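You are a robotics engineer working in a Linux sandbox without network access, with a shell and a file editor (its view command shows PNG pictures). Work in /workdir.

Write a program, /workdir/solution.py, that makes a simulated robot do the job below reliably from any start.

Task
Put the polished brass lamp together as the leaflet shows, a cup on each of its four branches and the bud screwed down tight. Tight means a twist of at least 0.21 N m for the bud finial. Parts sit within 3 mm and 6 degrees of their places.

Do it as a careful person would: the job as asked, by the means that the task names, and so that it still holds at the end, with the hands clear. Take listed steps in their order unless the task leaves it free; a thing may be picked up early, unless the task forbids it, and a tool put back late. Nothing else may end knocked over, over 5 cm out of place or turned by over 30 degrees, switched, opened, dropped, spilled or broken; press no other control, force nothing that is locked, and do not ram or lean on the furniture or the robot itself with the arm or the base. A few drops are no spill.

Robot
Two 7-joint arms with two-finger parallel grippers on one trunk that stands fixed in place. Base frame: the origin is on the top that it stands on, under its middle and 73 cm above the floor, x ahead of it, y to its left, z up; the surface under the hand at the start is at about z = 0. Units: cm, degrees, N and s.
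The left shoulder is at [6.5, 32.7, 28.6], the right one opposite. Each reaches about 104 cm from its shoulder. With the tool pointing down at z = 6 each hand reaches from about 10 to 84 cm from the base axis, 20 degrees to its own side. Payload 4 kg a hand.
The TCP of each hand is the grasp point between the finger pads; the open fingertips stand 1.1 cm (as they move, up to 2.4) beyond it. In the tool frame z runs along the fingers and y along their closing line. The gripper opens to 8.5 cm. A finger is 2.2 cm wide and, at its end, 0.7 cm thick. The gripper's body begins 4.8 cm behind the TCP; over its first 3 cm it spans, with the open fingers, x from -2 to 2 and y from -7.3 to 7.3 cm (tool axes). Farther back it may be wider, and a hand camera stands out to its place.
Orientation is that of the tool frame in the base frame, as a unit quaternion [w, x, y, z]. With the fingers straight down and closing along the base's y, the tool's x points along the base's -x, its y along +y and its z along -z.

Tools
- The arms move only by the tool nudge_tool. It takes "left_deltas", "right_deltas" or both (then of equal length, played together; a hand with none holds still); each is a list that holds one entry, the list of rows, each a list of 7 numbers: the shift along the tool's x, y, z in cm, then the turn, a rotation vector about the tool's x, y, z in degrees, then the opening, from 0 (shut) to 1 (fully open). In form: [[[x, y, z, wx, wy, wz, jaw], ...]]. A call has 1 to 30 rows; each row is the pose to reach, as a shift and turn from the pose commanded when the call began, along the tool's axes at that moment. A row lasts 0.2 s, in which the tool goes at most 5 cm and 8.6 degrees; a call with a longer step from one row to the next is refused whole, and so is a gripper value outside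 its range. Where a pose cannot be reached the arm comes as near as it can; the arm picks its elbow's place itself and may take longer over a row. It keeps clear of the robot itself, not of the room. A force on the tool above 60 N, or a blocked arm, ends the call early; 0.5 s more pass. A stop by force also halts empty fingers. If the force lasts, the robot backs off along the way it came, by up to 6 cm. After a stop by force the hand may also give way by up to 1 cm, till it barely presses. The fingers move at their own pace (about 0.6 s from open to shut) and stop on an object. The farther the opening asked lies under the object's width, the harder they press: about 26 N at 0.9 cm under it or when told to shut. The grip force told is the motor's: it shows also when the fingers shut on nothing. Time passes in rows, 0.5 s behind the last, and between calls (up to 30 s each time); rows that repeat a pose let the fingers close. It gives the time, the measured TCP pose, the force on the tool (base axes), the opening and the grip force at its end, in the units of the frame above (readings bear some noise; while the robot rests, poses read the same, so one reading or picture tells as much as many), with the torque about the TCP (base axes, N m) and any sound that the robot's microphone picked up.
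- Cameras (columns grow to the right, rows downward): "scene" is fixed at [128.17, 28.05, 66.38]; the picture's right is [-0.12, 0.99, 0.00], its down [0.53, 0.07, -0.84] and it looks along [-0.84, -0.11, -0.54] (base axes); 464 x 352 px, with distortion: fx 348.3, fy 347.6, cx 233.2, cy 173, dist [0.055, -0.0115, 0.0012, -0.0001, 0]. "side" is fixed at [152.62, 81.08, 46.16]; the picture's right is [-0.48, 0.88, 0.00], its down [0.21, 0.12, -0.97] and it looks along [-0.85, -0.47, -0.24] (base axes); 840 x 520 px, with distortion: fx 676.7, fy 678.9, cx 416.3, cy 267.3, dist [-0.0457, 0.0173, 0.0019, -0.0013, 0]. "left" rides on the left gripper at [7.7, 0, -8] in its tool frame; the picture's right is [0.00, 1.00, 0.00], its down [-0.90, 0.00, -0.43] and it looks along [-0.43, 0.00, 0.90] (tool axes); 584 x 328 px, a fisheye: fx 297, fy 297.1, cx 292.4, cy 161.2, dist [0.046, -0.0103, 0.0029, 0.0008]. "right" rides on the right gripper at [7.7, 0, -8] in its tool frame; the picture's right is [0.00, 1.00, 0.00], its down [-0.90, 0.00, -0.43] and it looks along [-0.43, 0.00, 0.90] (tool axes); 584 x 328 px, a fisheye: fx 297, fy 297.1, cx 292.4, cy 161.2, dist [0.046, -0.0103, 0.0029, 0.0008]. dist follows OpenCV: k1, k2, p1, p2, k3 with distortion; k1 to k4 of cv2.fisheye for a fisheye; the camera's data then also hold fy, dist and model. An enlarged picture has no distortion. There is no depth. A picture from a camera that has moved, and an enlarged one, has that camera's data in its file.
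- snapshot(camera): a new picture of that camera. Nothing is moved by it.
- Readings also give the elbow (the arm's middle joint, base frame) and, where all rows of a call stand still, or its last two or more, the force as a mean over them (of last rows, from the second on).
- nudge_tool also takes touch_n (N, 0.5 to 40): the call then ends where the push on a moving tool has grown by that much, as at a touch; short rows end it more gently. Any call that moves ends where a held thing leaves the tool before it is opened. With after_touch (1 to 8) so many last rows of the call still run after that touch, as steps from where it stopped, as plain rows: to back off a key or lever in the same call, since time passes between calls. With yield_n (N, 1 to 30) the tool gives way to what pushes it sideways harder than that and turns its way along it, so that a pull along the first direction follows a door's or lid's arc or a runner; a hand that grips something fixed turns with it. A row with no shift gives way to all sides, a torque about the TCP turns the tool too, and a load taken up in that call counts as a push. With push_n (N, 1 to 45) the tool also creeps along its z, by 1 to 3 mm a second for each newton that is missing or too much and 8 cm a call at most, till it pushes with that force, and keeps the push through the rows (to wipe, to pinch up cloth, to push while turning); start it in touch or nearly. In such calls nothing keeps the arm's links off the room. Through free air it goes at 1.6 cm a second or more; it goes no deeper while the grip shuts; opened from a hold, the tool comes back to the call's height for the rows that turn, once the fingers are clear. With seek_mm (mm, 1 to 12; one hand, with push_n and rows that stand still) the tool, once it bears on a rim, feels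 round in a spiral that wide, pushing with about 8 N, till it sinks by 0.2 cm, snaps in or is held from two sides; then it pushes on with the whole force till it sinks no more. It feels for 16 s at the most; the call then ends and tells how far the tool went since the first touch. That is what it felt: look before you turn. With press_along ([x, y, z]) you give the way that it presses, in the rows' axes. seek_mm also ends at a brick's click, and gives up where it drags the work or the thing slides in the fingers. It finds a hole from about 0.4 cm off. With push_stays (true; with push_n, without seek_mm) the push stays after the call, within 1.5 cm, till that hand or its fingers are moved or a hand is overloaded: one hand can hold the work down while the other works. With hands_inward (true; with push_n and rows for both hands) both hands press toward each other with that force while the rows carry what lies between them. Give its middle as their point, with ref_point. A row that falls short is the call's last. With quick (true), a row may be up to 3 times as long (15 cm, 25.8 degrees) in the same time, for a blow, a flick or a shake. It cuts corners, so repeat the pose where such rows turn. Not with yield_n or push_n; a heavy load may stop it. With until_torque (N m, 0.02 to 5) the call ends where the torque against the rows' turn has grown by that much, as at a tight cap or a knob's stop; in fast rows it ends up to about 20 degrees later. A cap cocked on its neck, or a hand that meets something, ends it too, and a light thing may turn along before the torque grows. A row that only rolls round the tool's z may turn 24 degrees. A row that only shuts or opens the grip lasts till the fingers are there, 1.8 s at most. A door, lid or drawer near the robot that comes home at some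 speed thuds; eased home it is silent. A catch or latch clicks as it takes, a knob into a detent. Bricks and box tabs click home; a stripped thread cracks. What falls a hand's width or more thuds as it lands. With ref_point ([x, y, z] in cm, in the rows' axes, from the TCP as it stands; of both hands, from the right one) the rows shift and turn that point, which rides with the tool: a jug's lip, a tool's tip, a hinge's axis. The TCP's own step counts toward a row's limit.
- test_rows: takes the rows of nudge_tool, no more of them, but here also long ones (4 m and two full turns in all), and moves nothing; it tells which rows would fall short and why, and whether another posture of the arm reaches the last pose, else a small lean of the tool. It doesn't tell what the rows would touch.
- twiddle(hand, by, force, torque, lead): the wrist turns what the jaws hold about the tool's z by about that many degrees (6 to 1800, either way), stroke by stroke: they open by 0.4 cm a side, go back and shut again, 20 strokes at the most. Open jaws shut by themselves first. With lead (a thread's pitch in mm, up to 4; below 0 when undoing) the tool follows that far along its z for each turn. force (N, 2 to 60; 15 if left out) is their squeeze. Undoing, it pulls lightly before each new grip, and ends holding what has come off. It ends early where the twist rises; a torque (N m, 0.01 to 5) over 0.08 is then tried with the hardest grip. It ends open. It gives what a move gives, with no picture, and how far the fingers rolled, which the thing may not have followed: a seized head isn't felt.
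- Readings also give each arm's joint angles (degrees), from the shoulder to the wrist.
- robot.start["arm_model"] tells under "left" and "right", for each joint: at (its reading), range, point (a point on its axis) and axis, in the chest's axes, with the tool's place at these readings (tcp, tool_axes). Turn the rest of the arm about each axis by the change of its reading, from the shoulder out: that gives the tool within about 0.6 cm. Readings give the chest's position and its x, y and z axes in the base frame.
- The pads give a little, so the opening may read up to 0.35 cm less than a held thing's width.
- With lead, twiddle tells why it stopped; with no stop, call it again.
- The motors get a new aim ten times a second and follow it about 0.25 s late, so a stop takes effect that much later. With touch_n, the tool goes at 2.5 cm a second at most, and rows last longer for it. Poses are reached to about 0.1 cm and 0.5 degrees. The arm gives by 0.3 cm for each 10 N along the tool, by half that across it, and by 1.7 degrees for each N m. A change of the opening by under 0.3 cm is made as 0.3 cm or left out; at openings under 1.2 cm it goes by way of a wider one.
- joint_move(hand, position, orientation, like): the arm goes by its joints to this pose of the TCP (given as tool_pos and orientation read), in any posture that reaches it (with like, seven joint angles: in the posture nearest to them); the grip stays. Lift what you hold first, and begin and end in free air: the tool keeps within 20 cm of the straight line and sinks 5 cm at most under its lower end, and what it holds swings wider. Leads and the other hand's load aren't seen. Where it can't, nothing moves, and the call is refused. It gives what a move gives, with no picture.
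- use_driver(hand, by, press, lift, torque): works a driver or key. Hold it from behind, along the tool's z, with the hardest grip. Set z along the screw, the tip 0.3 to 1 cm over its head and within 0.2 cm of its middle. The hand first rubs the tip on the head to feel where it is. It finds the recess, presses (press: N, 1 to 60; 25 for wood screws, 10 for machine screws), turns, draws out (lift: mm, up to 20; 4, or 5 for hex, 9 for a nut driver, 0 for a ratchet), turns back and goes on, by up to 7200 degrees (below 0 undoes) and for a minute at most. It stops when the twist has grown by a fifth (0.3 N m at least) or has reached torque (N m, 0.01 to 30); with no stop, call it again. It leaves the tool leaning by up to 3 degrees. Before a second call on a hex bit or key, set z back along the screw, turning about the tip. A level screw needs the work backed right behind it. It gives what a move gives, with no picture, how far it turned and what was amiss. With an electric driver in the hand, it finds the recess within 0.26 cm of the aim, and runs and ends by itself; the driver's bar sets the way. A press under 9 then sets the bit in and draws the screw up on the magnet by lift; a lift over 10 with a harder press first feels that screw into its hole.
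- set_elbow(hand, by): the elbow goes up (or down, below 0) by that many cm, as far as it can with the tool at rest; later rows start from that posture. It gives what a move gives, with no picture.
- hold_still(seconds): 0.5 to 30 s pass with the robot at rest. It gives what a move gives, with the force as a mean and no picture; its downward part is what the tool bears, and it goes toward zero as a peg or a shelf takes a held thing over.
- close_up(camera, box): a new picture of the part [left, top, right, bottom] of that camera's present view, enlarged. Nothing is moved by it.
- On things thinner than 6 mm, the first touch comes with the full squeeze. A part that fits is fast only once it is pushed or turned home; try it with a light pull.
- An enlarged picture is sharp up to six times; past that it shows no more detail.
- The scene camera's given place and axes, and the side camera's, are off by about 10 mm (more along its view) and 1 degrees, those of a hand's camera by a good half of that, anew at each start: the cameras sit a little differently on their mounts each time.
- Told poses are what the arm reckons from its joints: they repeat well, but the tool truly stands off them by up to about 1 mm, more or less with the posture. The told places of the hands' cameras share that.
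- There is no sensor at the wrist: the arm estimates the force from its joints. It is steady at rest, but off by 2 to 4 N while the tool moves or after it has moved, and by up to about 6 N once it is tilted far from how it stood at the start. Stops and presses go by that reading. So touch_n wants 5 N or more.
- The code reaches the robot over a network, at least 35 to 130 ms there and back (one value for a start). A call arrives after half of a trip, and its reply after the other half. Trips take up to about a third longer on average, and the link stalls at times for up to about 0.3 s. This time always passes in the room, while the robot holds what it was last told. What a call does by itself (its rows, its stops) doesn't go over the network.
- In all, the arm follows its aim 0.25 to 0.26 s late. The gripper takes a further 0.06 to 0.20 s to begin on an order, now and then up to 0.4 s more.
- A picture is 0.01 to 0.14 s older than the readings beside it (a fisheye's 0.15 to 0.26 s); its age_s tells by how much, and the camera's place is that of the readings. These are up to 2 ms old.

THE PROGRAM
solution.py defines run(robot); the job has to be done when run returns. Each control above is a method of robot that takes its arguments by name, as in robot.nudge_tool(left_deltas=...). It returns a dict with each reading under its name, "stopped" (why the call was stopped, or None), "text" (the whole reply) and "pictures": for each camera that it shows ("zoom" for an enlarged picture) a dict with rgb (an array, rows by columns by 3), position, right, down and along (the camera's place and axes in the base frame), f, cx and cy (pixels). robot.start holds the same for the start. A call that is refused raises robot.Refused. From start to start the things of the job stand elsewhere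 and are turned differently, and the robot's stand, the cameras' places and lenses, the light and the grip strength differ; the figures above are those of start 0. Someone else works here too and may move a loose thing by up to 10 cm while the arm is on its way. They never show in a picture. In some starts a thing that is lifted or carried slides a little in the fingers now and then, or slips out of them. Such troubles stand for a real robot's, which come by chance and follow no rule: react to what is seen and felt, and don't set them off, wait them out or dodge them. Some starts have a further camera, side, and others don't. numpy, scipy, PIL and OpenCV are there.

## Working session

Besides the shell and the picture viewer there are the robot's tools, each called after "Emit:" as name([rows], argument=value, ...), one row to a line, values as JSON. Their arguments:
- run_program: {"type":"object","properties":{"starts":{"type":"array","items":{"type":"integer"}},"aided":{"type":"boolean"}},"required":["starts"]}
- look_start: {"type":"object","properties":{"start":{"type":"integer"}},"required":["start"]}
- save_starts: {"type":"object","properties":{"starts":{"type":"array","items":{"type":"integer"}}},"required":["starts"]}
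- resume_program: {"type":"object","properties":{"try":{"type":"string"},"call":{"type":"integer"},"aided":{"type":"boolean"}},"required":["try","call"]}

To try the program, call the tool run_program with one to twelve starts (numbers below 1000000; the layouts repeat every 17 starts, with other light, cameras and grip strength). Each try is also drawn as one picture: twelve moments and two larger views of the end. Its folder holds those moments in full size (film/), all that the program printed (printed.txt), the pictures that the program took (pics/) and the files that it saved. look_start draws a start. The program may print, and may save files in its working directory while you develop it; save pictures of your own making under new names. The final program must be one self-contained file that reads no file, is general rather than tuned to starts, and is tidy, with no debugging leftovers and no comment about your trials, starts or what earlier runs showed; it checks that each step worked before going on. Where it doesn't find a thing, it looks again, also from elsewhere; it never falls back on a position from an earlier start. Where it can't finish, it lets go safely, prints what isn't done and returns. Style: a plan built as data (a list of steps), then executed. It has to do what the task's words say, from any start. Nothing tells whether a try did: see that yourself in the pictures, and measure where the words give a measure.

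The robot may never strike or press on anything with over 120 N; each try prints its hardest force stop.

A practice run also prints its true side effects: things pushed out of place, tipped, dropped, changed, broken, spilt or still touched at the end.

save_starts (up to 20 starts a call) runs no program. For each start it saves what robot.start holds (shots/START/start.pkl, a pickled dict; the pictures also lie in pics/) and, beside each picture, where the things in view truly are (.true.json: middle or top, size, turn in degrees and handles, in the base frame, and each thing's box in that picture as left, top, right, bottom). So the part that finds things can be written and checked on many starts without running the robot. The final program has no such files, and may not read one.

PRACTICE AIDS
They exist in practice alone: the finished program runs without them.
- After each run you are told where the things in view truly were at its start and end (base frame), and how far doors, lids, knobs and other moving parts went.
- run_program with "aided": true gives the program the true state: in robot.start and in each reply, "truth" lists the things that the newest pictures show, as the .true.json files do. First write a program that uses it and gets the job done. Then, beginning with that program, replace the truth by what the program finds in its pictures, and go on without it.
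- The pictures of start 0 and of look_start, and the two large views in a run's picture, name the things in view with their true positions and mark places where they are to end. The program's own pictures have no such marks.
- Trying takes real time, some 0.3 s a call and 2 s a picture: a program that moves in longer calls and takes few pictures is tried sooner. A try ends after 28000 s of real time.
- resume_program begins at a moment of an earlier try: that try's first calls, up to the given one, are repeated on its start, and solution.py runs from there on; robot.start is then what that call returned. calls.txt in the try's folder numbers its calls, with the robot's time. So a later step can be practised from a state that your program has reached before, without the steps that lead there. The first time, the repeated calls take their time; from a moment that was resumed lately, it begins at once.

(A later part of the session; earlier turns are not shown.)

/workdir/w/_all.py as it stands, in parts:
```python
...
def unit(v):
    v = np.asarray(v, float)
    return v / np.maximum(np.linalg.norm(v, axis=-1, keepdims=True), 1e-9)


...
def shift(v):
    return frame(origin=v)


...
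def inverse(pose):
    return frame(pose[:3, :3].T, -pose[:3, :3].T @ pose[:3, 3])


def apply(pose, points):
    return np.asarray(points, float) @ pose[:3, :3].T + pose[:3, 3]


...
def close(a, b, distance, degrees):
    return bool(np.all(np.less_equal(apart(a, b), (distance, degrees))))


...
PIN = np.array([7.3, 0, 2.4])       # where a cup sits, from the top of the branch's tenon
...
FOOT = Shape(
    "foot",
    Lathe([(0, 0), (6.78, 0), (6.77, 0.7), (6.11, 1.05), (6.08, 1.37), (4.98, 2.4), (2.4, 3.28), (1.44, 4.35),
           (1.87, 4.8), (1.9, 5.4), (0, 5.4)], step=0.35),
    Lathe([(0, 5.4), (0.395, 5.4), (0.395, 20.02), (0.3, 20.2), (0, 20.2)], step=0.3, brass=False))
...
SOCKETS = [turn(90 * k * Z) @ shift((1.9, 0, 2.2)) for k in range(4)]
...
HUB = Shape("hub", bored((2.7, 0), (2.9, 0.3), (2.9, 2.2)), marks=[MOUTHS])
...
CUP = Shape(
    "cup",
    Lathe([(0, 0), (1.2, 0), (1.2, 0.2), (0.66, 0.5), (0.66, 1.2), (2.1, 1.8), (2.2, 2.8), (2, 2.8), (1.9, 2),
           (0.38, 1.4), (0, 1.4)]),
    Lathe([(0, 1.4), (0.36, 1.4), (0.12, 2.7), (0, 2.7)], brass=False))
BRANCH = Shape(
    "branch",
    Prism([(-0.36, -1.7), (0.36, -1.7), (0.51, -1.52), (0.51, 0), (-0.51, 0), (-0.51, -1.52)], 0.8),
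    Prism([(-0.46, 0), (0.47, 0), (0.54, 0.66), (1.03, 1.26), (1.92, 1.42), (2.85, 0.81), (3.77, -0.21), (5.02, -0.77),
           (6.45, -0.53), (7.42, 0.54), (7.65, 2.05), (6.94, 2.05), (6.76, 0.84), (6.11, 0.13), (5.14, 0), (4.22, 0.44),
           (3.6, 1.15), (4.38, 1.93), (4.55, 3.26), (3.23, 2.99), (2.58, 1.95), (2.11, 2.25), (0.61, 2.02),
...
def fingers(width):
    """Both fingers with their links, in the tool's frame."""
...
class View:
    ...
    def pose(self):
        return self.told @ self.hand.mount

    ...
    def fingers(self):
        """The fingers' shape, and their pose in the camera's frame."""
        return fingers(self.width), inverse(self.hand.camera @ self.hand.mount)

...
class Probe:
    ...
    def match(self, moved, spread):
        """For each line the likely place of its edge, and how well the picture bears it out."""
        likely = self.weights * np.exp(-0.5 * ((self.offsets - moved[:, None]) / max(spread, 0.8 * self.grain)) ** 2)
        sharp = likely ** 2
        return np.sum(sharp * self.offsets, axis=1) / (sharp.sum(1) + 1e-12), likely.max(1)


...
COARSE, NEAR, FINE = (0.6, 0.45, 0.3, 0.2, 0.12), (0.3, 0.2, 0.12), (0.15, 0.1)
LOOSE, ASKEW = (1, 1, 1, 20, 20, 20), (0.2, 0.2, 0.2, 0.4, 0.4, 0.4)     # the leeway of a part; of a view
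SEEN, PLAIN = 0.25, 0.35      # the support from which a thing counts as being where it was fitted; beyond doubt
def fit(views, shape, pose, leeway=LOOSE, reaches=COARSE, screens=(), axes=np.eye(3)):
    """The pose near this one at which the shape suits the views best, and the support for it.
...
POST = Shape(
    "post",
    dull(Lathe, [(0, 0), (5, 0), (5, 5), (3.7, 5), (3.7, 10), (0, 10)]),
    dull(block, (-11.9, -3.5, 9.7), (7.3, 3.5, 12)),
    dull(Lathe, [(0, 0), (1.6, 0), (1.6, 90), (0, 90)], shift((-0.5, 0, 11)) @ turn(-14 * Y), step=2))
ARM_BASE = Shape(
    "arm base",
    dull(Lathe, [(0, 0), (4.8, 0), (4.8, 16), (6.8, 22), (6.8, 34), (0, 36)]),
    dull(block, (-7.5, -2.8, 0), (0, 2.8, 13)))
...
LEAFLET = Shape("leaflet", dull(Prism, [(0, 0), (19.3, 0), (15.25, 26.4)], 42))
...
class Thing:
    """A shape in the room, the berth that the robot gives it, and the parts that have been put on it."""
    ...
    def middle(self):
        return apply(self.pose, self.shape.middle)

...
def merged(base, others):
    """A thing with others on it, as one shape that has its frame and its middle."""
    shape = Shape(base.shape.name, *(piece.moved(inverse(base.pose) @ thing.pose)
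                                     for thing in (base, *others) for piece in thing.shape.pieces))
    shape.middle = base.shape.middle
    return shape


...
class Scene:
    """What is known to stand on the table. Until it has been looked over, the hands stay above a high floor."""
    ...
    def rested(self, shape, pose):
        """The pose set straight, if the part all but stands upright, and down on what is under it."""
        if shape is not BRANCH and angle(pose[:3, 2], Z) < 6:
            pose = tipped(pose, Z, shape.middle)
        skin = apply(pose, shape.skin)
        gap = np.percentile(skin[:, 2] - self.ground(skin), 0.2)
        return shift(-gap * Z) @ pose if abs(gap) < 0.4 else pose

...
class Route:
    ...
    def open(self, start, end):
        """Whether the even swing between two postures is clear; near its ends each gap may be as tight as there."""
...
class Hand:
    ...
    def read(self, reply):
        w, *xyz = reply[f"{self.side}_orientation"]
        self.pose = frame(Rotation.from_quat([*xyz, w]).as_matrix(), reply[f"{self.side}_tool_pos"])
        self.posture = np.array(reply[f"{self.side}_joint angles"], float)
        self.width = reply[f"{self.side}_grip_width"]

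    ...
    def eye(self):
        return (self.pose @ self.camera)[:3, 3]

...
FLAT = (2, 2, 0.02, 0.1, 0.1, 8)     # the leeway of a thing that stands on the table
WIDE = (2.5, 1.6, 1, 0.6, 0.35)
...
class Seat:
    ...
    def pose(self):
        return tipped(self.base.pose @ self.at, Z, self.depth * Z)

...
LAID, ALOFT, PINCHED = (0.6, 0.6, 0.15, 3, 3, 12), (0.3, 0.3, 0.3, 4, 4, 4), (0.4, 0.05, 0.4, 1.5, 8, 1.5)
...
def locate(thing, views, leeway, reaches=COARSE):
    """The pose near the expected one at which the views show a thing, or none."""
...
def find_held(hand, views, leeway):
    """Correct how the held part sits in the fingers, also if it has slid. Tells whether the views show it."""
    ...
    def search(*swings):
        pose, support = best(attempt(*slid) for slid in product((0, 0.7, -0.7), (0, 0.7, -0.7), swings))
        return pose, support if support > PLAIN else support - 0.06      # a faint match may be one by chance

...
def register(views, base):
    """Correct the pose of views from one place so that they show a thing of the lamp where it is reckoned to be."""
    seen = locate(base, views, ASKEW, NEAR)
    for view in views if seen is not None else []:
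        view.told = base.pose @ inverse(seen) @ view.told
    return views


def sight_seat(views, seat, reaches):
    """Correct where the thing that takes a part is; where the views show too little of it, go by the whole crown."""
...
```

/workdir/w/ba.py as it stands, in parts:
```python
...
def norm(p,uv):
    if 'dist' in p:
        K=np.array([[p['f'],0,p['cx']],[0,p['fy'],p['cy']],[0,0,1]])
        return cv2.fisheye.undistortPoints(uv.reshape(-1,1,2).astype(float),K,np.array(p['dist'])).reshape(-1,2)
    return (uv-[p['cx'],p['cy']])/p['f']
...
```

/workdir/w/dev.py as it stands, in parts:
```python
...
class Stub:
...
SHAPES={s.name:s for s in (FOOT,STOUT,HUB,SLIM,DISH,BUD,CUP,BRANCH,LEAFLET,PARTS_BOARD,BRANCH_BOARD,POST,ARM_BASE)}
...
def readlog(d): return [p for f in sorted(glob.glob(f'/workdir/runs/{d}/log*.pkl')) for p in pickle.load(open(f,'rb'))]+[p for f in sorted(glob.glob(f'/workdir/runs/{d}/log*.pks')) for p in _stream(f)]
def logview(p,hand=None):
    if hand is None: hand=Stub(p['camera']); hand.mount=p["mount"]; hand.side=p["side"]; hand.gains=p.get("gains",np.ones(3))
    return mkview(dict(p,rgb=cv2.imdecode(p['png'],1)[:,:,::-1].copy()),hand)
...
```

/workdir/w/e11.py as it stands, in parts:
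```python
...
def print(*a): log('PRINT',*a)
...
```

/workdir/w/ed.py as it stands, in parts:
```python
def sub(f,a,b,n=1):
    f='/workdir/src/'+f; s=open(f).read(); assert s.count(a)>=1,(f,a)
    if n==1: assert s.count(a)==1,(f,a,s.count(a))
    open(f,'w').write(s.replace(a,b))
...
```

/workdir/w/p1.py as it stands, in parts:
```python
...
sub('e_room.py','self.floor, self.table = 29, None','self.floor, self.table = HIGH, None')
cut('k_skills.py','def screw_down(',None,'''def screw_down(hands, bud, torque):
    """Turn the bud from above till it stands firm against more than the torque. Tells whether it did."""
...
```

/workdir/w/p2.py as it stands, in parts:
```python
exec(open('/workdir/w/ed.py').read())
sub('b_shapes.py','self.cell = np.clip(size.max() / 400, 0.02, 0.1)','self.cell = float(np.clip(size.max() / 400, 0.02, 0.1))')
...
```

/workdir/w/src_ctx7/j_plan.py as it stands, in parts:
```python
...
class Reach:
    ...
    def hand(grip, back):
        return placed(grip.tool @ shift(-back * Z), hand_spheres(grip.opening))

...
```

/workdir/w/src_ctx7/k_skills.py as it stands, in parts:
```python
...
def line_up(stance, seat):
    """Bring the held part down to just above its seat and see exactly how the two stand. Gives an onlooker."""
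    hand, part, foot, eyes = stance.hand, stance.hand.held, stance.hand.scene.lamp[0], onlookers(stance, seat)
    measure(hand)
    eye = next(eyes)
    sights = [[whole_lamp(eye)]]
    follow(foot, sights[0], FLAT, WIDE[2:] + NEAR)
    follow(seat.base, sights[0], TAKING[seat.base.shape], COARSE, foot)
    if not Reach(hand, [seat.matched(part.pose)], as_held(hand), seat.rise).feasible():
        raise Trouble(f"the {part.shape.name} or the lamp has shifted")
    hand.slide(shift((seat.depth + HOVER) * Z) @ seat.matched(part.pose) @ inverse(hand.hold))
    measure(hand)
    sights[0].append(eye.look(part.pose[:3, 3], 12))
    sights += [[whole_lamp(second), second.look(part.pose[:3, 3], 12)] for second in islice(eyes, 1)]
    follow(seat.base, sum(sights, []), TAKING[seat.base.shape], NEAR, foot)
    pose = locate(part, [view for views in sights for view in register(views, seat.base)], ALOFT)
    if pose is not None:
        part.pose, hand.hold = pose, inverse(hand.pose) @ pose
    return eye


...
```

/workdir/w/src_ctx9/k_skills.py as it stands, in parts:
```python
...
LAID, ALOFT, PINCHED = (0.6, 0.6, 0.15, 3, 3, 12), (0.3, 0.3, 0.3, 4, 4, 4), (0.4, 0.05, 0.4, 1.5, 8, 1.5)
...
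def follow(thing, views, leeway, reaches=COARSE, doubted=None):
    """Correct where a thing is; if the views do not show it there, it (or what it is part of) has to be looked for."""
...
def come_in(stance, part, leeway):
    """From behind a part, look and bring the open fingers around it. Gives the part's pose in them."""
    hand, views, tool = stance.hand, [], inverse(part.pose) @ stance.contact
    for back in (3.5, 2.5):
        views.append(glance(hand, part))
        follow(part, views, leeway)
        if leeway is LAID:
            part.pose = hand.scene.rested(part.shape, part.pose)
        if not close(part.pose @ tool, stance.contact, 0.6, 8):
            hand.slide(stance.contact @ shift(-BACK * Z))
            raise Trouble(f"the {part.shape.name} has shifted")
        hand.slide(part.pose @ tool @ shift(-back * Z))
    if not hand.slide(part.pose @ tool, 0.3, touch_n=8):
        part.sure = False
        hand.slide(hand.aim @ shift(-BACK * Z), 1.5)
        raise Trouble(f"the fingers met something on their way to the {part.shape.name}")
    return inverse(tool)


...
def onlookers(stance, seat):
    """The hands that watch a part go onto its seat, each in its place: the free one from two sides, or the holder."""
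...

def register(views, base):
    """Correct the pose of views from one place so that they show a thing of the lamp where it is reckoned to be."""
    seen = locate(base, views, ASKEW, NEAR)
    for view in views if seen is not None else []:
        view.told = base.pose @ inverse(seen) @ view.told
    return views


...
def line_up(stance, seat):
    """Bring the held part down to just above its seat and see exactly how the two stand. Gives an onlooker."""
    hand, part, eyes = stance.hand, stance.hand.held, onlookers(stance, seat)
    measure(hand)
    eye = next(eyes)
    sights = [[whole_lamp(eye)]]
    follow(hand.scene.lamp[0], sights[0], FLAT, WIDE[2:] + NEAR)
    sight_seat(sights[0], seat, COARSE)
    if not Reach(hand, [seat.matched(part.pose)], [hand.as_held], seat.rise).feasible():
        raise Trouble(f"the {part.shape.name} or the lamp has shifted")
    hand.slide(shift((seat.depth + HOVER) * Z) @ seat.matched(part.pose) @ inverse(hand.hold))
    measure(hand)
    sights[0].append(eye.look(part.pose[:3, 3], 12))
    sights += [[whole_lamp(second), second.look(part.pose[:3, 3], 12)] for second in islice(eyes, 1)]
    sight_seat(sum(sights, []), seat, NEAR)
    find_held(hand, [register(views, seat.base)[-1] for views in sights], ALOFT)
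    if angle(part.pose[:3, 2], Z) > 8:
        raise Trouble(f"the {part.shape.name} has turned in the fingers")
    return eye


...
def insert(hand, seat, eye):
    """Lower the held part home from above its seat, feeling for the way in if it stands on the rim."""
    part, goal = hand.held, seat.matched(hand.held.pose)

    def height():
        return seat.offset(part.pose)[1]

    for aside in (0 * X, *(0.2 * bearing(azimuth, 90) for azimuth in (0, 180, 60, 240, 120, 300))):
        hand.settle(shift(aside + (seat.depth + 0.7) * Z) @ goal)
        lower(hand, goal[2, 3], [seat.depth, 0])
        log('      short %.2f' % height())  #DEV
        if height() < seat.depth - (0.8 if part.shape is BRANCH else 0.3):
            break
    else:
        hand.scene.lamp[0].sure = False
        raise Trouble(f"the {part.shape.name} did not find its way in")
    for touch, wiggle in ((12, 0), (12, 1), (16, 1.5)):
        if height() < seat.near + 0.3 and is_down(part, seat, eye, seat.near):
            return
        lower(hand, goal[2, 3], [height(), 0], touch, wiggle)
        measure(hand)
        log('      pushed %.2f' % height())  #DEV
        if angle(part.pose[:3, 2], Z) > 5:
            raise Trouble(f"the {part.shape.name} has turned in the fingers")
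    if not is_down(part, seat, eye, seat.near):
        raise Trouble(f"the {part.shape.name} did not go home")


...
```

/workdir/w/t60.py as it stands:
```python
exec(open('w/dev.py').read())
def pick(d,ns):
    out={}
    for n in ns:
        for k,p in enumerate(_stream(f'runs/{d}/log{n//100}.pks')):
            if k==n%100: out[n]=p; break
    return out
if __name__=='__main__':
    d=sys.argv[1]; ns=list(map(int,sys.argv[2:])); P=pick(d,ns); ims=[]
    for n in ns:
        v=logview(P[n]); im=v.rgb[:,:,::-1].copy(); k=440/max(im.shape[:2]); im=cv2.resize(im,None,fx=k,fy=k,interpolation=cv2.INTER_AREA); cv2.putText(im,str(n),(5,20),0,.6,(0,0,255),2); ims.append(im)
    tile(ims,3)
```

```bash
cd /workdir && cat > w/t72.py <<'E'
import re,glob,numpy as np,collections
R=collections.defaultdict(list)
for f in sorted(glob.glob('runs/02[456]_start*/trace.txt')):
    L=open(f,errors='ignore').read().split('\n')
    for i in range(len(L)-4):
        a=re.match(r' +locate (.*?) \[.*support (\S+) brass (\S+).* v (\d+)',L[i]); b=re.match(r' +locate (.*?) \[.*support (\S+) brass (\S+).* v (\d+)',L[i+2])
        if a and b and 'nudge' in L[i+1] and 'nudge' in L[i+3] and a[1]==b[1] and int(b[4])==int(a[4])+1:
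            R[a[1]].append((round(2*float(b[2])-float(a[2]),2),float(a[2]),float(b[3]),f[5:-10],b[4]))
for k,v in R.items(): print(k,len(v),sorted(v)[:5])
E
python w/t72.py
```

```text
stout stem 30 [(0.49, 0.57, 0.93, '024_start10', '23'), (0.51, 0.69, 0.95, '026_start115', '27'), (0.52, 0.62, 0.93, '024_start16', '21'), (0.52, 0.7, 0.92, '026_start109', '25'), (0.53, 0.55, 0.89, '026_start102', '25')]
hub 29 [(0.25, 0.77, 0.95, '024_start12', '82'), (0.54, 0.76, 0.95, '024_start9', '36'), (0.59, 0.75, 0.98, '025_start3', '32'), (0.61, 0.63, 0.95, '026_start113', '38'), (0.62, 0.58, 0.7, '024_start1', '36')]
branch 206 [(0.06, 0.54, 0.0, '024_start9', '58'), (0.29, 0.45, 0.72, '026_start113', '64'), (0.31, 0.55, 0.85, '024_start12', '101'), (0.33, 0.41, 0.85, '026_start102', '47'), (0.33, 0.41, 0.9, '024_start12', '135')]
slim stem 30 [(-0.04, 0.74, 0.0, '024_start10', '157'), (0.46, 0.7, 0.87, '025_start13', '134'), (0.48, 0.6, 0.81, '026_start113', '111'), (0.48, 0.62, 0.84, '024_start10', '161'), (0.49, 0.61, 0.89, '026_start107', '99')]
dish 23 [(0.36, 0.56, 0.71, '025_start16', '106'), (0.41, 0.57, 0.91, '026_start102', '112'), (0.43, 0.69, 0.92, '025_start9', '118'), (0.45, 0.67, 0.94, '025_start13', '145'), (0.46, 0.68, 0.97, '024_start12', '173')]
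bud 49 [(0.26, 0.54, 0.84, '024_start5', '124'), (0.29, 0.41, 0.95, '025_start24', '136'), (0.31, 0.29, 0.93, '026_start102', '134'), (0.31, 0.39, 0.97, '026_start109', '148'), (0.32, 0.42, 0.68, '026_start103', '125')]
cup 106 [(-0.01, 0.63, 0.0, '024_start5', '155'), (-0.01, 0.65, 0.0, '026_start104', '169'), (0.0, 0.62, 0.0, '025_start4', '177'), (0.0, 0.7, 0.0, '025_start14', '183'), (0.01, 0.63, 0.0, '026_start103', '162')]
```

```bash
cd /workdir && n=$(grep -a -n "did not find its way" runs/026_start108/trace.txt | head -1 | cut -d: -f1); sed -n "$((n-62)),$((n+1))p" runs/026_start108/trace.txt | grep -a -v '^   #' | cut -c1-170; echo; n=$(grep -a -n "did not find its way" runs/026_start115/trace.txt | head -1 | cut -d: -f1); sed -n "$((n-62)),$((n+1))p" runs/026_start115/trace.txt | grep -a -v '^   #' | cut -c1-170
```

```text
STEP cup 3
CHECKPOINT 600
   take left (20.14 -35.03 0.80) z[0.00 -0.00 1.00] x[1.00 -0.00 -0.00] lean 0 w 4.3 cost 1.2 tool [-0.  0. -1.]
      locate cup [ 0.41 -0.13  0.02 -0.02  0.31  0.  ] support 0.68 brass 0.88 [ 20.55 -35.15   0.82] v 160
      locate cup [ 0.   -0.    0.04  0.01  0.17  0.  ] support 0.68 brass 0.85 [ 20.56 -35.16   0.84] v 161
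      measure 1 cup [ 0.01 -0.   -0.03  0.06 -0.11  0.  ] support 0.63 [ 20.61 -35.15   7.78] v 162
CHECKPOINT 614
      measure 1 cup [-0.01  0.01  0.03 -0.07  0.13 -0.  ] support 0.61 [15.51 -2.99 23.66] v 163
      locate foot [ 0.33 -0.08 -0.   -0.01 -0.    0.09] support 0.56 brass 0.94 [20.22  5.03  0.02] v 164
      locate branch [-0.05  0.07 -0.02 -0.21  0.25 -0.49] support 0.55 brass 0.88 [19.32  3.39 11.6 ] v 164
      measure 1 cup [ 0.02  0.    0.01  0.01 -0.04 -0.  ] support 0.59 [15.86 -2.98 16.76] v 165
      locate branch [ 0.03 -0.25 -0.08 -0.31 -0.83  2.36] support 0.34 brass 0.91 [19.09  3.49 11.52] v 168
      locate branch [-0.    0.02 -0.    0.03  0.02 -0.25] support 0.52 brass 0.91 [19.1   3.48 11.52] v 166
      locate branch [-0.03 -0.03 -0.03 -0.08  0.01  0.2 ] support 0.09 brass 0.91 [19.07  3.53 11.48] v 168
      measure 2 cup [ 0.31 -0.02  0.06  0.49  0.28 -0.  ] support 0.45 [15.89 -2.66 16.7 ] v 168
      short 0.72
      short 0.75
      short 0.72
      short 0.72
      short 0.72
      short 0.72
      short 0.71
PRINT cup 3: the cup did not find its way in
TROUBLE the cup did not find its way in

      measure 1 branch [-0.09  0.02  0.12  0.45  1.61  0.23] support 0.50 [37.54 -1.85 34.99] v 51
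      locate branch [ 0.04 -0.06  0.2   0.02  0.82 -0.44] support 0.51 brass 0.90 [37.5  -1.88 35.18] v 52
      locate branch [ 0.   -0.01 -0.01 -0.13  0.06  0.07] support 0.49 brass 0.90 [37.51 -1.87 35.17] v 53
      measure 1 branch [0.05 0.08 0.1  0.86 0.79 0.56] support 0.55 [37.57 -1.71 35.1 ] v 54
CHECKPOINT 232
      measure 1 branch [-0.04  0.04  0.03  0.02  0.43 -0.09] support 0.50 [38.21  7.13 25.34] v 55
      locate foot [-0.01  0.02  0.    0.01 -0.02  0.19] support 0.57 brass 0.78 [37.29  5.49 -0.03] v 56
      locate hub [-0.02 -0.06 -0.01 -0.08  0.05  0.05] support 0.57 brass 0.90 [37.29  5.46  9.35] v 56
      measure 1 branch [-0.01 -0.04 -0.   -0.56  0.08  0.17] support 0.45 [38.22  7.11 14.99] v 57
      locate hub [ 0.01  0.08  0.04 -0.18  0.04 -0.11] support 0.50 brass 0.90 [37.22  5.51  9.4 ] v 60
      locate hub [-0.01 -0.08 -0.04  0.01  0.03  0.02] support 0.59 brass 0.91 [37.28  5.46  9.36] v 58
      locate hub [-0.09  0.08 -0.04  0.11  0.08  0.01] support 0.57 brass 0.91 [37.1   5.47  9.36] v 60
      measure 2 branch [-0.02 -0.01  0.01 -0.15 -0.39 -0.72] support 0.45 [38.21  7.06 15.  ] v 60
      short 1.78
      short 1.78
      short 1.65
      short 1.78
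      short 1.78
      short 0.93
      short 1.79
PRINT branch 1: the branch did not find its way in
TROUBLE the branch did not find its way in
```

```bash
cd /workdir && cat > w/t73.py <<'E'
import re,glob,collections
for f in sorted(glob.glob('runs/02[2456]_start*/trace.txt')):
    step='';seq=[]
    for l in open(f,errors='ignore'):
        if l.startswith('STEP'): step=l[5:].strip()
        m=re.match(r' +(short|pushed) (\S+)',l)
        if m: seq.append(m[1][0]+m[2])
        if l.startswith(('TROUBLE','   seated')):
            if len(seq)>1: print(f[5:-10],step,' '.join(seq),l[:34].strip() if l[0]=='T' else 'ok')
            seq=[]
E
python w/t73.py; python w/t60.py 026_start108 164 166 167 168
```

```text
024_start1 stout stem s13.52 p-0.01 ok
024_start1 branch 4 s0.18 p0.08 ok
024_start10 stout stem s13.50 p10.53 p-0.05 p-0.09 TROUBLE the stout stem did not go
024_start15 branch 1 s1.25 p-0.65 TROUBLE the branch is not seen on
024_start16 stout stem s12.37 p10.58 p-0.02 ok
024_start16 hub s10.62 s10.28 p9.48 p-0.13 ok
024_start5 stout stem s9.11 p-0.03 ok
024_start5 hub s7.32 p-0.00 ok
025_start13 stout stem s12.33 p-0.01 ok
025_start13 branch 2 s2.35 s2.33 s2.33 s2.36 s2.34 s2.35 s2.35 TROUBLE the branch did not find it
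025_start2 branch 3 s3.30 s3.35 s3.33 s3.31 s3.33 s3.34 s3.35 TROUBLE the branch did not find it
025_start3 branch 1 s2.11 s2.17 s2.14 s2.12 s1.19 s2.07 s0.28 ok
025_start8 stout stem s10.56 p0.06 ok
026_start104 hub s9.59 p-0.03 ok
026_start108 cup 3 s0.72 s0.75 s0.72 s0.72 s0.72 s0.72 s0.71 TROUBLE the cup did not find its w
026_start108 cup 3 s0.76 s0.75 s0.74 s0.74 s0.75 s0.77 s0.74 TROUBLE the cup did not find its w
026_start112 hub s10.51 s10.79 s9.96 p9.19 p-0.01 ok
026_start115 branch 1 s1.78 s1.78 s1.65 s1.78 s1.78 s0.93 s1.79 TROUBLE the branch did not find it
```

View /workdir/w/m.png

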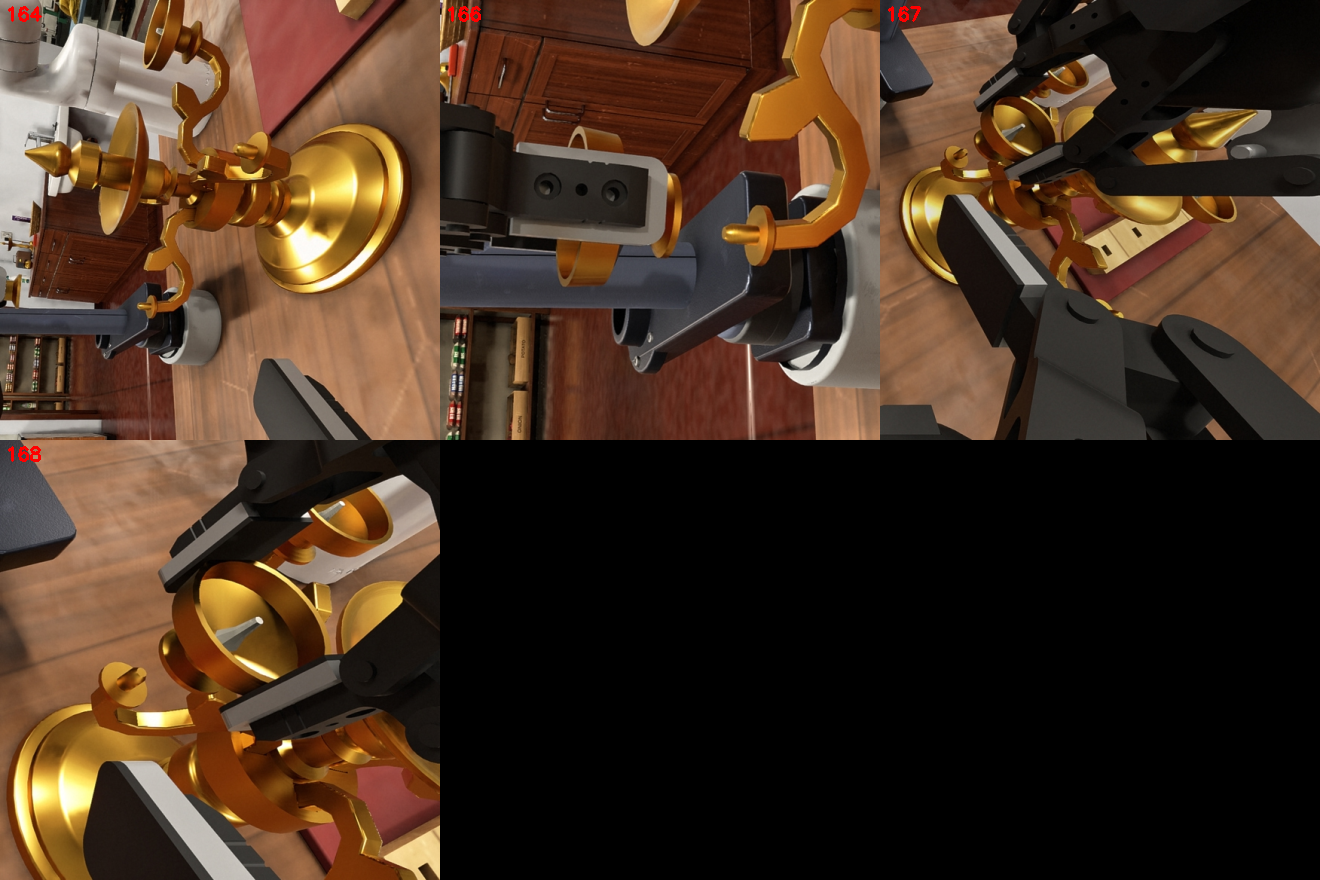

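```bash
cd /workdir && cat > w/t74.py <<'E'
exec(open('/workdir/w/dev.py').read())
import re
def cases(d):
    L=open(f'runs/{d}/trace.txt',errors='ignore').read().split('\n'); out=[]; step=''
    for i,l in enumerate(L):
        if l.startswith('STEP'): step=l[5:]
        m=re.match(r' +measure 2 .* v (\d+)',l)
        if m:
            first=[int(re.search(r' v (\d+)',x)[1]) for x in L[max(i-40,0):i] if 'locate foot' in x][-1]
            shorts=[]
            for x in L[i+1:]:
                if x.startswith(('TROUBLE','   seated')): break
                if 'short' in x[:14]: shorts.append(x.split()[1])
            out.append((step,first,int(m[1]),shorts))
    return out
for d in sys.argv[1:]:
    P=readlog(d)
    for step,a,b,shorts in cases(d):
        p=P[b]; T=[Thing(SHAPES[n],q) for n,q in p['things']]; foot=next(t for t in T if t.shape is FOOT)
        hp=p['T']; lamp=[t for t in T if t.shape.name not in('leaflet','parts board','branch board') and np.linalg.norm((t.pose-foot.pose)[:2,3])<.3 and t.shape is not FOOT and not (t.pose[2,3]>20.5)]
        col=merged(foot,lamp); rest=[t for t in T if t not in lamp and t is not foot and 'board' not in t.shape.name and t.shape is not LEAFLET]
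        row=[]
        for k in (a,b-1):
            v=logview(P[k]); q,s=fit([v],col,foot.pose,ASKEW,COARSE[1:],rest); pt=np.array([0,0,13.])
            e=apply(q,pt)-apply(foot.pose,pt); ray=unit(apply(foot.pose,pt)-v.pose[:3,3]); e-=ray*(e@ray)
            row.append('%.2f s%.2f'%(np.linalg.norm(e),s))
        print(d[9:],step.ljust(11),*row,P[a]['side'][0]+P[b]['side'][0],' '.join(shorts) if len(shorts)>1 else '',sep=' | ')
E
(OMP_NUM_THREADS=1 python w/t74.py 026_start108 026_start102 > w/o1.txt &  OMP_NUM_THREADS=1 python w/t74.py 026_start115 025_start3 > w/o2.txt; wait); cat w/o1.txt w/o2.txt
```

```text
108 | stout stem  | 0.17 s0.59 | 0.18 s0.57 | rr | 
108 | hub         | 0.03 s0.51 | 0.05 s0.53 | rr | 
108 | branch 1    | 0.01 s0.55 | 0.08 s0.61 | lr | 
108 | branch 2    | 0.01 s0.53 | 0.02 s0.48 | rr | 
108 | branch 3    | 0.02 s0.56 | 0.22 s0.44 | rr | 
108 | branch 4    | 0.03 s0.53 | 0.05 s0.49 | ll | 
108 | slim stem   | 0.16 s0.55 | 0.16 s0.51 | rr | 
108 | dish        | 0.06 s0.58 | 0.06 s0.51 | ll | 
108 | bud         | 0.12 s0.41 | 0.08 s0.44 | rr | 
108 | cup 1       | 0.06 s0.47 | 0.18 s0.31 | rr | 
108 | cup 2       | 0.02 s0.48 | 0.31 s0.46 | rr | 
108 | cup 3       | 0.03 s0.42 | 0.25 s0.35 | rr | 0.72 0.75 0.72 0.72 0.72 0.72 0.71
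108 | cup 3       | 0.02 s0.40 | 0.30 s0.28 | rr | 0.76 0.75 0.74 0.74 0.75 0.77 0.74
108 | cup 3       | 0.03 s0.42 | 0.29 s0.43 | rr | 
108 | cup 4       | 0.05 s0.41 | 0.15 s0.38 | rr | 
102 | stout stem  | 0.06 s0.52 | 0.06 s0.51 | rr | 
102 | hub         | 0.18 s0.51 | 0.20 s0.50 | rr | 
102 | branch 1    | 0.01 s0.50 | 0.19 s0.51 | rr | 
102 | branch 2    | 0.02 s0.49 | 0.12 s0.42 | rr | 
102 | branch 3    | 0.01 s0.41 | 0.07 s0.40 | ll | 
102 | branch 4    | 0.09 s0.40 | 0.12 s0.47 | ll | 
102 | slim stem   | 0.09 s0.50 | 0.13 s0.46 | rr | 
102 | dish        | 0.03 s0.35 | 0.03 s0.42 | rr | 
102 | bud         | 0.04 s0.45 | 0.02 s0.43 | rr | 
102 | cup 1       | 0.09 s0.41 | 0.11 s0.36 | rr | 
102 | cup 2       | 0.04 s0.39 | 0.15 s0.36 | rr | 
102 | cup 3       | 0.08 s0.48 | 0.08 s0.37 | rr | 
102 | cup 4       | 0.06 s0.41 | 0.12 s0.27 | rr | 
115 | stout stem  | 0.12 s0.59 | 0.11 s0.59 | ll | 
115 | hub         | 0.04 s0.66 | 0.04 s0.53 | ll | 
115 | branch 1    | 0.02 s0.55 | 0.08 s0.48 | ll | 1.78 1.78 1.65 1.78 1.78 0.93 1.79
115 | branch 1    | 0.02 s0.55 | 0.08 s0.48 | ll | 
115 | branch 2    | 0.02 s0.58 | 0.04 s0.54 | rr | 
115 | branch 3    | 0.01 s0.57 | 0.04 s0.54 | rr | 
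115 | branch 4    | 0.00 s0.53 | 0.06 s0.47 | ll | 
115 | slim stem   | 0.02 s0.54 | 0.01 s0.56 | rr | 
115 | dish        | 0.03 s0.57 | 0.04 s0.53 | rr | 
115 | bud         | 0.10 s0.42 | 0.03 s0.50 | ll | 
115 | cup 1       | 0.03 s0.48 | 0.06 s0.51 | rr | 
115 | cup 2       | 0.01 s0.49 | 0.12 s0.47 | rr | 
115 | cup 3       | 0.02 s0.46 | 0.04 s0.48 | rr | 
115 | cup 4       | 0.05 s0.39 | 0.15 s0.43 | rr | 
```

```bash
cd /workdir && cat > w/t75.py <<'E'
exec(open('/workdir/w/t74.py').read().split("for d in sys.argv")[0])
QUIET[0]=1
def brass_share(*a): return 0
def replay(P,a,b,variant):
    p=P[b]; sc=Scene(); T=[Thing(SHAPES[n],q.copy()) for n,q in p['things'] if n not in (POST.name,ARM_BASE.name)]
    foot=next(t for t in T if t.shape is FOOT); sc.fixtures=T[:3]
    name,hold=next(P[k]['held'] for k in range(a,b+1) if P[k]['held']); hp=next(P[k] for k in range(b,a,-1) if P[k]['held'])
    part=min((t for t in T if t.shape.name==name),key=lambda t:np.linalg.norm((t.pose-hp['T']@hp['held'][1])[:3,3]))
    sc.lamp=[foot]+[t for t in T[3:] if t is not foot and t is not part and t.middle[2]>6]; sc.loose=[t for t in T[3:] if t not in sc.lamp]
    foot.riders=[t for t in sc.lamp[1:] if t.shape not in (BRANCH,CUP)]
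    hub=next((t for t in sc.lamp if t.shape is HUB),None)
    if hub: hub.riders=[t for t in sc.lamp if t.shape is BRANCH]
    if part.shape is BRANCH: base=hub; at=min(SOCKETS,key=lambda s:np.linalg.norm((hub.pose@s-part.pose)[:2,3])); depth=1.7
    elif part.shape is CUP: base=min(hub.riders,key=lambda t:np.linalg.norm((apply(t.pose,PIN)-part.pose[:3,3])[:2])); at=shift(PIN); depth=1
    else: base=foot; at=np.eye(4); depth=1
    H=Stub(hp['camera']); H.mount=hp['mount']; H.side=hp['side']; H.scene=sc; H.held=part; H.pose=hp['T']; H.hold=inverse(H.pose)@part.pose; H.fingers=Thing(fingers(round(hp['w'],1)),H.pose); H.gains=hp.get('gains',np.ones(3))
    def view(k):
        q=P[k]
        if q['side']==H.side: h=H
        else:
            h=Stub(q['camera']); h.mount=q['mount']; h.scene=sc; h.other=H; h.held=None; h.gains=q.get('gains',np.ones(3)); h.fingers=Thing(fingers(8.5),q['T']); H.other=h
        v=logview(q,h); v.n=k; return v
    H.other=types.SimpleNamespace(fingers=Thing(fingers(8.5),shift(100*Z)))
    sights=[[view(a),view(b-2)],[view(b-1),view(b)]]
    if variant:
        col=Thing(merged(foot,foot.riders),foot.pose)
        for views in sights[2-variant:]:
            seen=locate(col,views,ASKEW,COARSE[1:])
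            for v in views if seen is not None else []: v.told=col.pose@inverse(seen)@v.told
    seat=types.SimpleNamespace(base=base)
    sight_seat(sum(sights,[]),seat,NEAR); find_held(H,[register(v,base)[-1] for v in sights],ALOFT)
    return (base.pose@at-part.pose)[:2,3]
for d in sys.argv[1:]:
    P=readlog(d)
    for step,a,b,shorts in cases(d):
        try: r=[replay(P,a,b,k) for k in (0,1,2)]
        except Exception as e: print(d,step,repr(e)); continue
        dd=[np.linalg.norm(x-r[0]) for x in r[1:]]
        if max(dd)>.06 or len(shorts)>1: print(d[9:],step.ljust(11),*[x.round(2) for x in r],np.round(dd,2),' '.join(shorts) if len(shorts)>1 else '',sep=' | ')
E
(OMP_NUM_THREADS=1 python w/t75.py 026_start108 026_start102 026_start112 026_start107 026_start109 > w/o1.txt 2>&1 &  OMP_NUM_THREADS=1 python w/t75.py 026_start115 025_start3 026_start103 026_start104 026_start113 > w/o2.txt 2>&1; wait); cat w/o1.txt w/o2.txt | tail -50
```

```text
026_start108 dish StopIteration()
026_start108 bud StopIteration()
108 | cup 3       | [ 0.   -0.39] | [-0.56 -0.13] | [-0.56 -0.13] | [0.62 0.62] | 0.72 0.75 0.72 0.72 0.72 0.72 0.71
108 | cup 3       | [ 0.09 -0.42] | [-0.53 -0.16] | [-0.52 -0.16] | [0.67 0.66] | 0.76 0.75 0.74 0.74 0.75 0.77 0.74
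026_start102 stout stem StopIteration()
026_start102 hub StopIteration()
102 | branch 2    | [0.04 0.  ] | [-0.01  0.04] | [-0.01  0.05] | [0.06 0.06] | 
102 | branch 4    | [-0.3   0.13] | [-0.33  0.05] | [-0.31  0.13] | [0.09 0.01] | 
026_start102 slim stem StopIteration()
026_start102 dish StopIteration()
026_start102 bud StopIteration()
026_start112 stout stem StopIteration()
026_start112 hub StopIteration()
112 | branch 4    | [-0.01 -0.22] | [-0.07 -0.23] | [-0.04 -0.23] | [0.06 0.03] | 
026_start112 slim stem StopIteration()
026_start112 dish StopIteration()
026_start112 bud StopIteration()
026_start107 stout stem StopIteration()
026_start107 hub StopIteration()
026_start107 slim stem StopIteration()
026_start107 dish StopIteration()
026_start107 bud StopIteration()
026_start109 stout stem StopIteration()
026_start109 hub StopIteration()
026_start109 slim stem StopIteration()
026_start109 dish StopIteration()
026_start109 bud StopIteration()
109 | cup 2       | [ 0.04 -0.15] | [-0.04 -0.13] | [-0.04 -0.13] | [0.08 0.08] | 
026_start115 stout stem StopIteration()
026_start115 hub StopIteration()
115 | branch 1    | [-0.06  0.11] | [-0.05  0.11] | [-0.07  0.12] | [0.   0.01] | 1.78 1.78 1.65 1.78 1.78 0.93 1.79
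026_start115 slim stem StopIteration()
026_start115 dish StopIteration()
026_start115 bud StopIteration()
026_start103 stout stem StopIteration()
026_start103 hub StopIteration()
026_start103 slim stem StopIteration()
026_start103 dish StopIteration()
026_start103 bud StopIteration()
103 | cup 1       | [0.04 0.2 ] | [-0.02  0.23] | [0.02 0.21] | [0.07 0.02] | 
026_start104 stout stem StopIteration()
026_start104 hub StopIteration()
026_start104 slim stem StopIteration()
026_start104 dish StopIteration()
026_start104 bud StopIteration()
026_start113 stout stem StopIteration()
026_start113 hub StopIteration()
026_start113 slim stem StopIteration()
026_start113 dish StopIteration()
026_start113 bud StopIteration()
```

```bash
cd /workdir && cat > w/p3.py <<'E'
exec(open('/workdir/w/ed.py').read())
sub('k_skills.py','''def register(views, base):
    """Correct the pose of views from one place so that they show a thing of the lamp where it is reckoned to be."""
    seen = locate(base, views, ASKEW, NEAR)
''','''def register(views, base, reaches=NEAR):
    """Correct the pose of views from one place so that they show a thing of the lamp where it is reckoned to be."""
    seen = locate(base, views, ASKEW, reaches)
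''')
sub('k_skills.py','''    hand, part, eyes = stance.hand, stance.hand.held, onlookers(stance, seat)
''','''    hand, part, foot, eyes = stance.hand, stance.hand.held, stance.hand.scene.lamp[0], onlookers(stance, seat)
''')
sub('k_skills.py','''    follow(hand.scene.lamp[0], sights[0], FLAT, WIDE[2:] + NEAR)
''','''    follow(foot, sights[0], FLAT, WIDE[2:] + NEAR)
''')
sub('k_skills.py','''    sight_seat(sum(sights, []), seat, NEAR)
''','''    column = Thing(merged(foot, foot.riders), foot.pose)
    sight_seat([view for views in sights for view in register(views, column, COARSE[1:])], seat, NEAR)
''')
sub('k_skills.py','''(0.8 if part.shape is BRANCH else 0.3)''','''(0.7 if part.shape is BRANCH else 0.3)''')
sub('k_skills.py','''        follow(part, views, leeway)
        if leeway is LAID:
            part.pose = hand.scene.rested(part.shape, part.pose)
        if not close(part.pose @ tool, stance.contact, 0.6, 8):
''','''        follow(part, views, leeway)
        if leeway is LAID:
            part.pose = hand.scene.rested(part.shape, part.pose)
        part.sure = fit(views[-1:], part.shape, part.pose, ASKEW, NEAR)[1] > SEEN / 2      # it is still there
        if not part.sure or not close(part.pose @ tool, stance.contact, 0.6, 8):
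''')
E
python w/p3.py; grep -n "\.sure" src/*.py | grep -v "^src/k_skills\|^src/l_job" | cut -c1-150; cat w/e11.py; w/build.sh w/e11.py; time OMP_NUM_THREADS=1 python w/smoke.py 2>&1 | tail -12
```

```text
src/g_hand.py:56:        part.pose, part.sure = shift((self.scene.ground(part.middle)[0] - part.bounds[0][2]) * Z) @ part.pose, False
src/i_survey.py:86:    foot.sure = bool(seen) and seen[-1][0] is views[-1]
src/i_survey.py:113:            part.sure = True
src/i_survey.py:115:            found[k] = next((old for old in near if old.sure and old.shape is part.shape
src/i_survey.py:147:            scene.floor, foot.sure = LOW, True
src/i_survey.py:149:                foot.sure = follow_crown(inspect(hands, hub.middle, (35, 50)), scene)
src/i_survey.py:206:    scene.lamp[0].sure = False
import traceback
def print(*a): log('PRINT',*a)
def devrun(robot,last=99):
    robot,job=_job(robot)
    try:
        for _ in range(len(PLAN)+8):
            if not job.left_to_do() or PLAN.index(job.left_to_do()[0])>=last: break
            step=job.left_to_do()[0]; TAG[0]=step.name; log('STEP',step.name); job.do(step); _save()
            if step is PLAN[0]: log('found',[(p.shape.name,p.middle.round(1).tolist(),round(angle(p.pose[:3,2],Z)),p.sure) for p in job.scene.loose])
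        log('ALL DONE' if not job.left_to_do() else 'NOT DONE')
    except Exception:
        log(traceback.format_exc()[-1500:])
    try: job.withdraw()
    except Exception: log(traceback.format_exc()[-1500:])
    _save(); log('real',_tm.time()-_T0,'cpu',_tm.process_time(),'MB',__import__('resource').getrusage(0).ru_maxrss//1024)
def run(robot): devrun(robot)
2458 solution.py
  File "/workdir/solution.py", line 2351, in do
    raise Trouble("too many attempts")
<run_path>.Trouble: too many attempts

   #1941 0s/119 joint l q [119, -41, 76, 96, 40, 94, 136] dq 169  -> [42.44, 33.97, 32.34] F [0.0, 0.0, 0.0] w 8.53 
   #1942 0s/119 joint r q [21, 27, -22, 82, 10, 73, 137] dq 87  -> [45.58, -5.81, 26.07] F [0.0, 0.0, 0.0] w 8.53 
real 118.84923315048218 cpu 120.327547845 MB 278
UNDEFINED k in top
UNDEFINED socket in top
UNDEFINED side in top
UNDEFINED segment in top
UNDEFINED s in top
real	1m59.528s
user	1m58.709s
sys	0m1.725s
```

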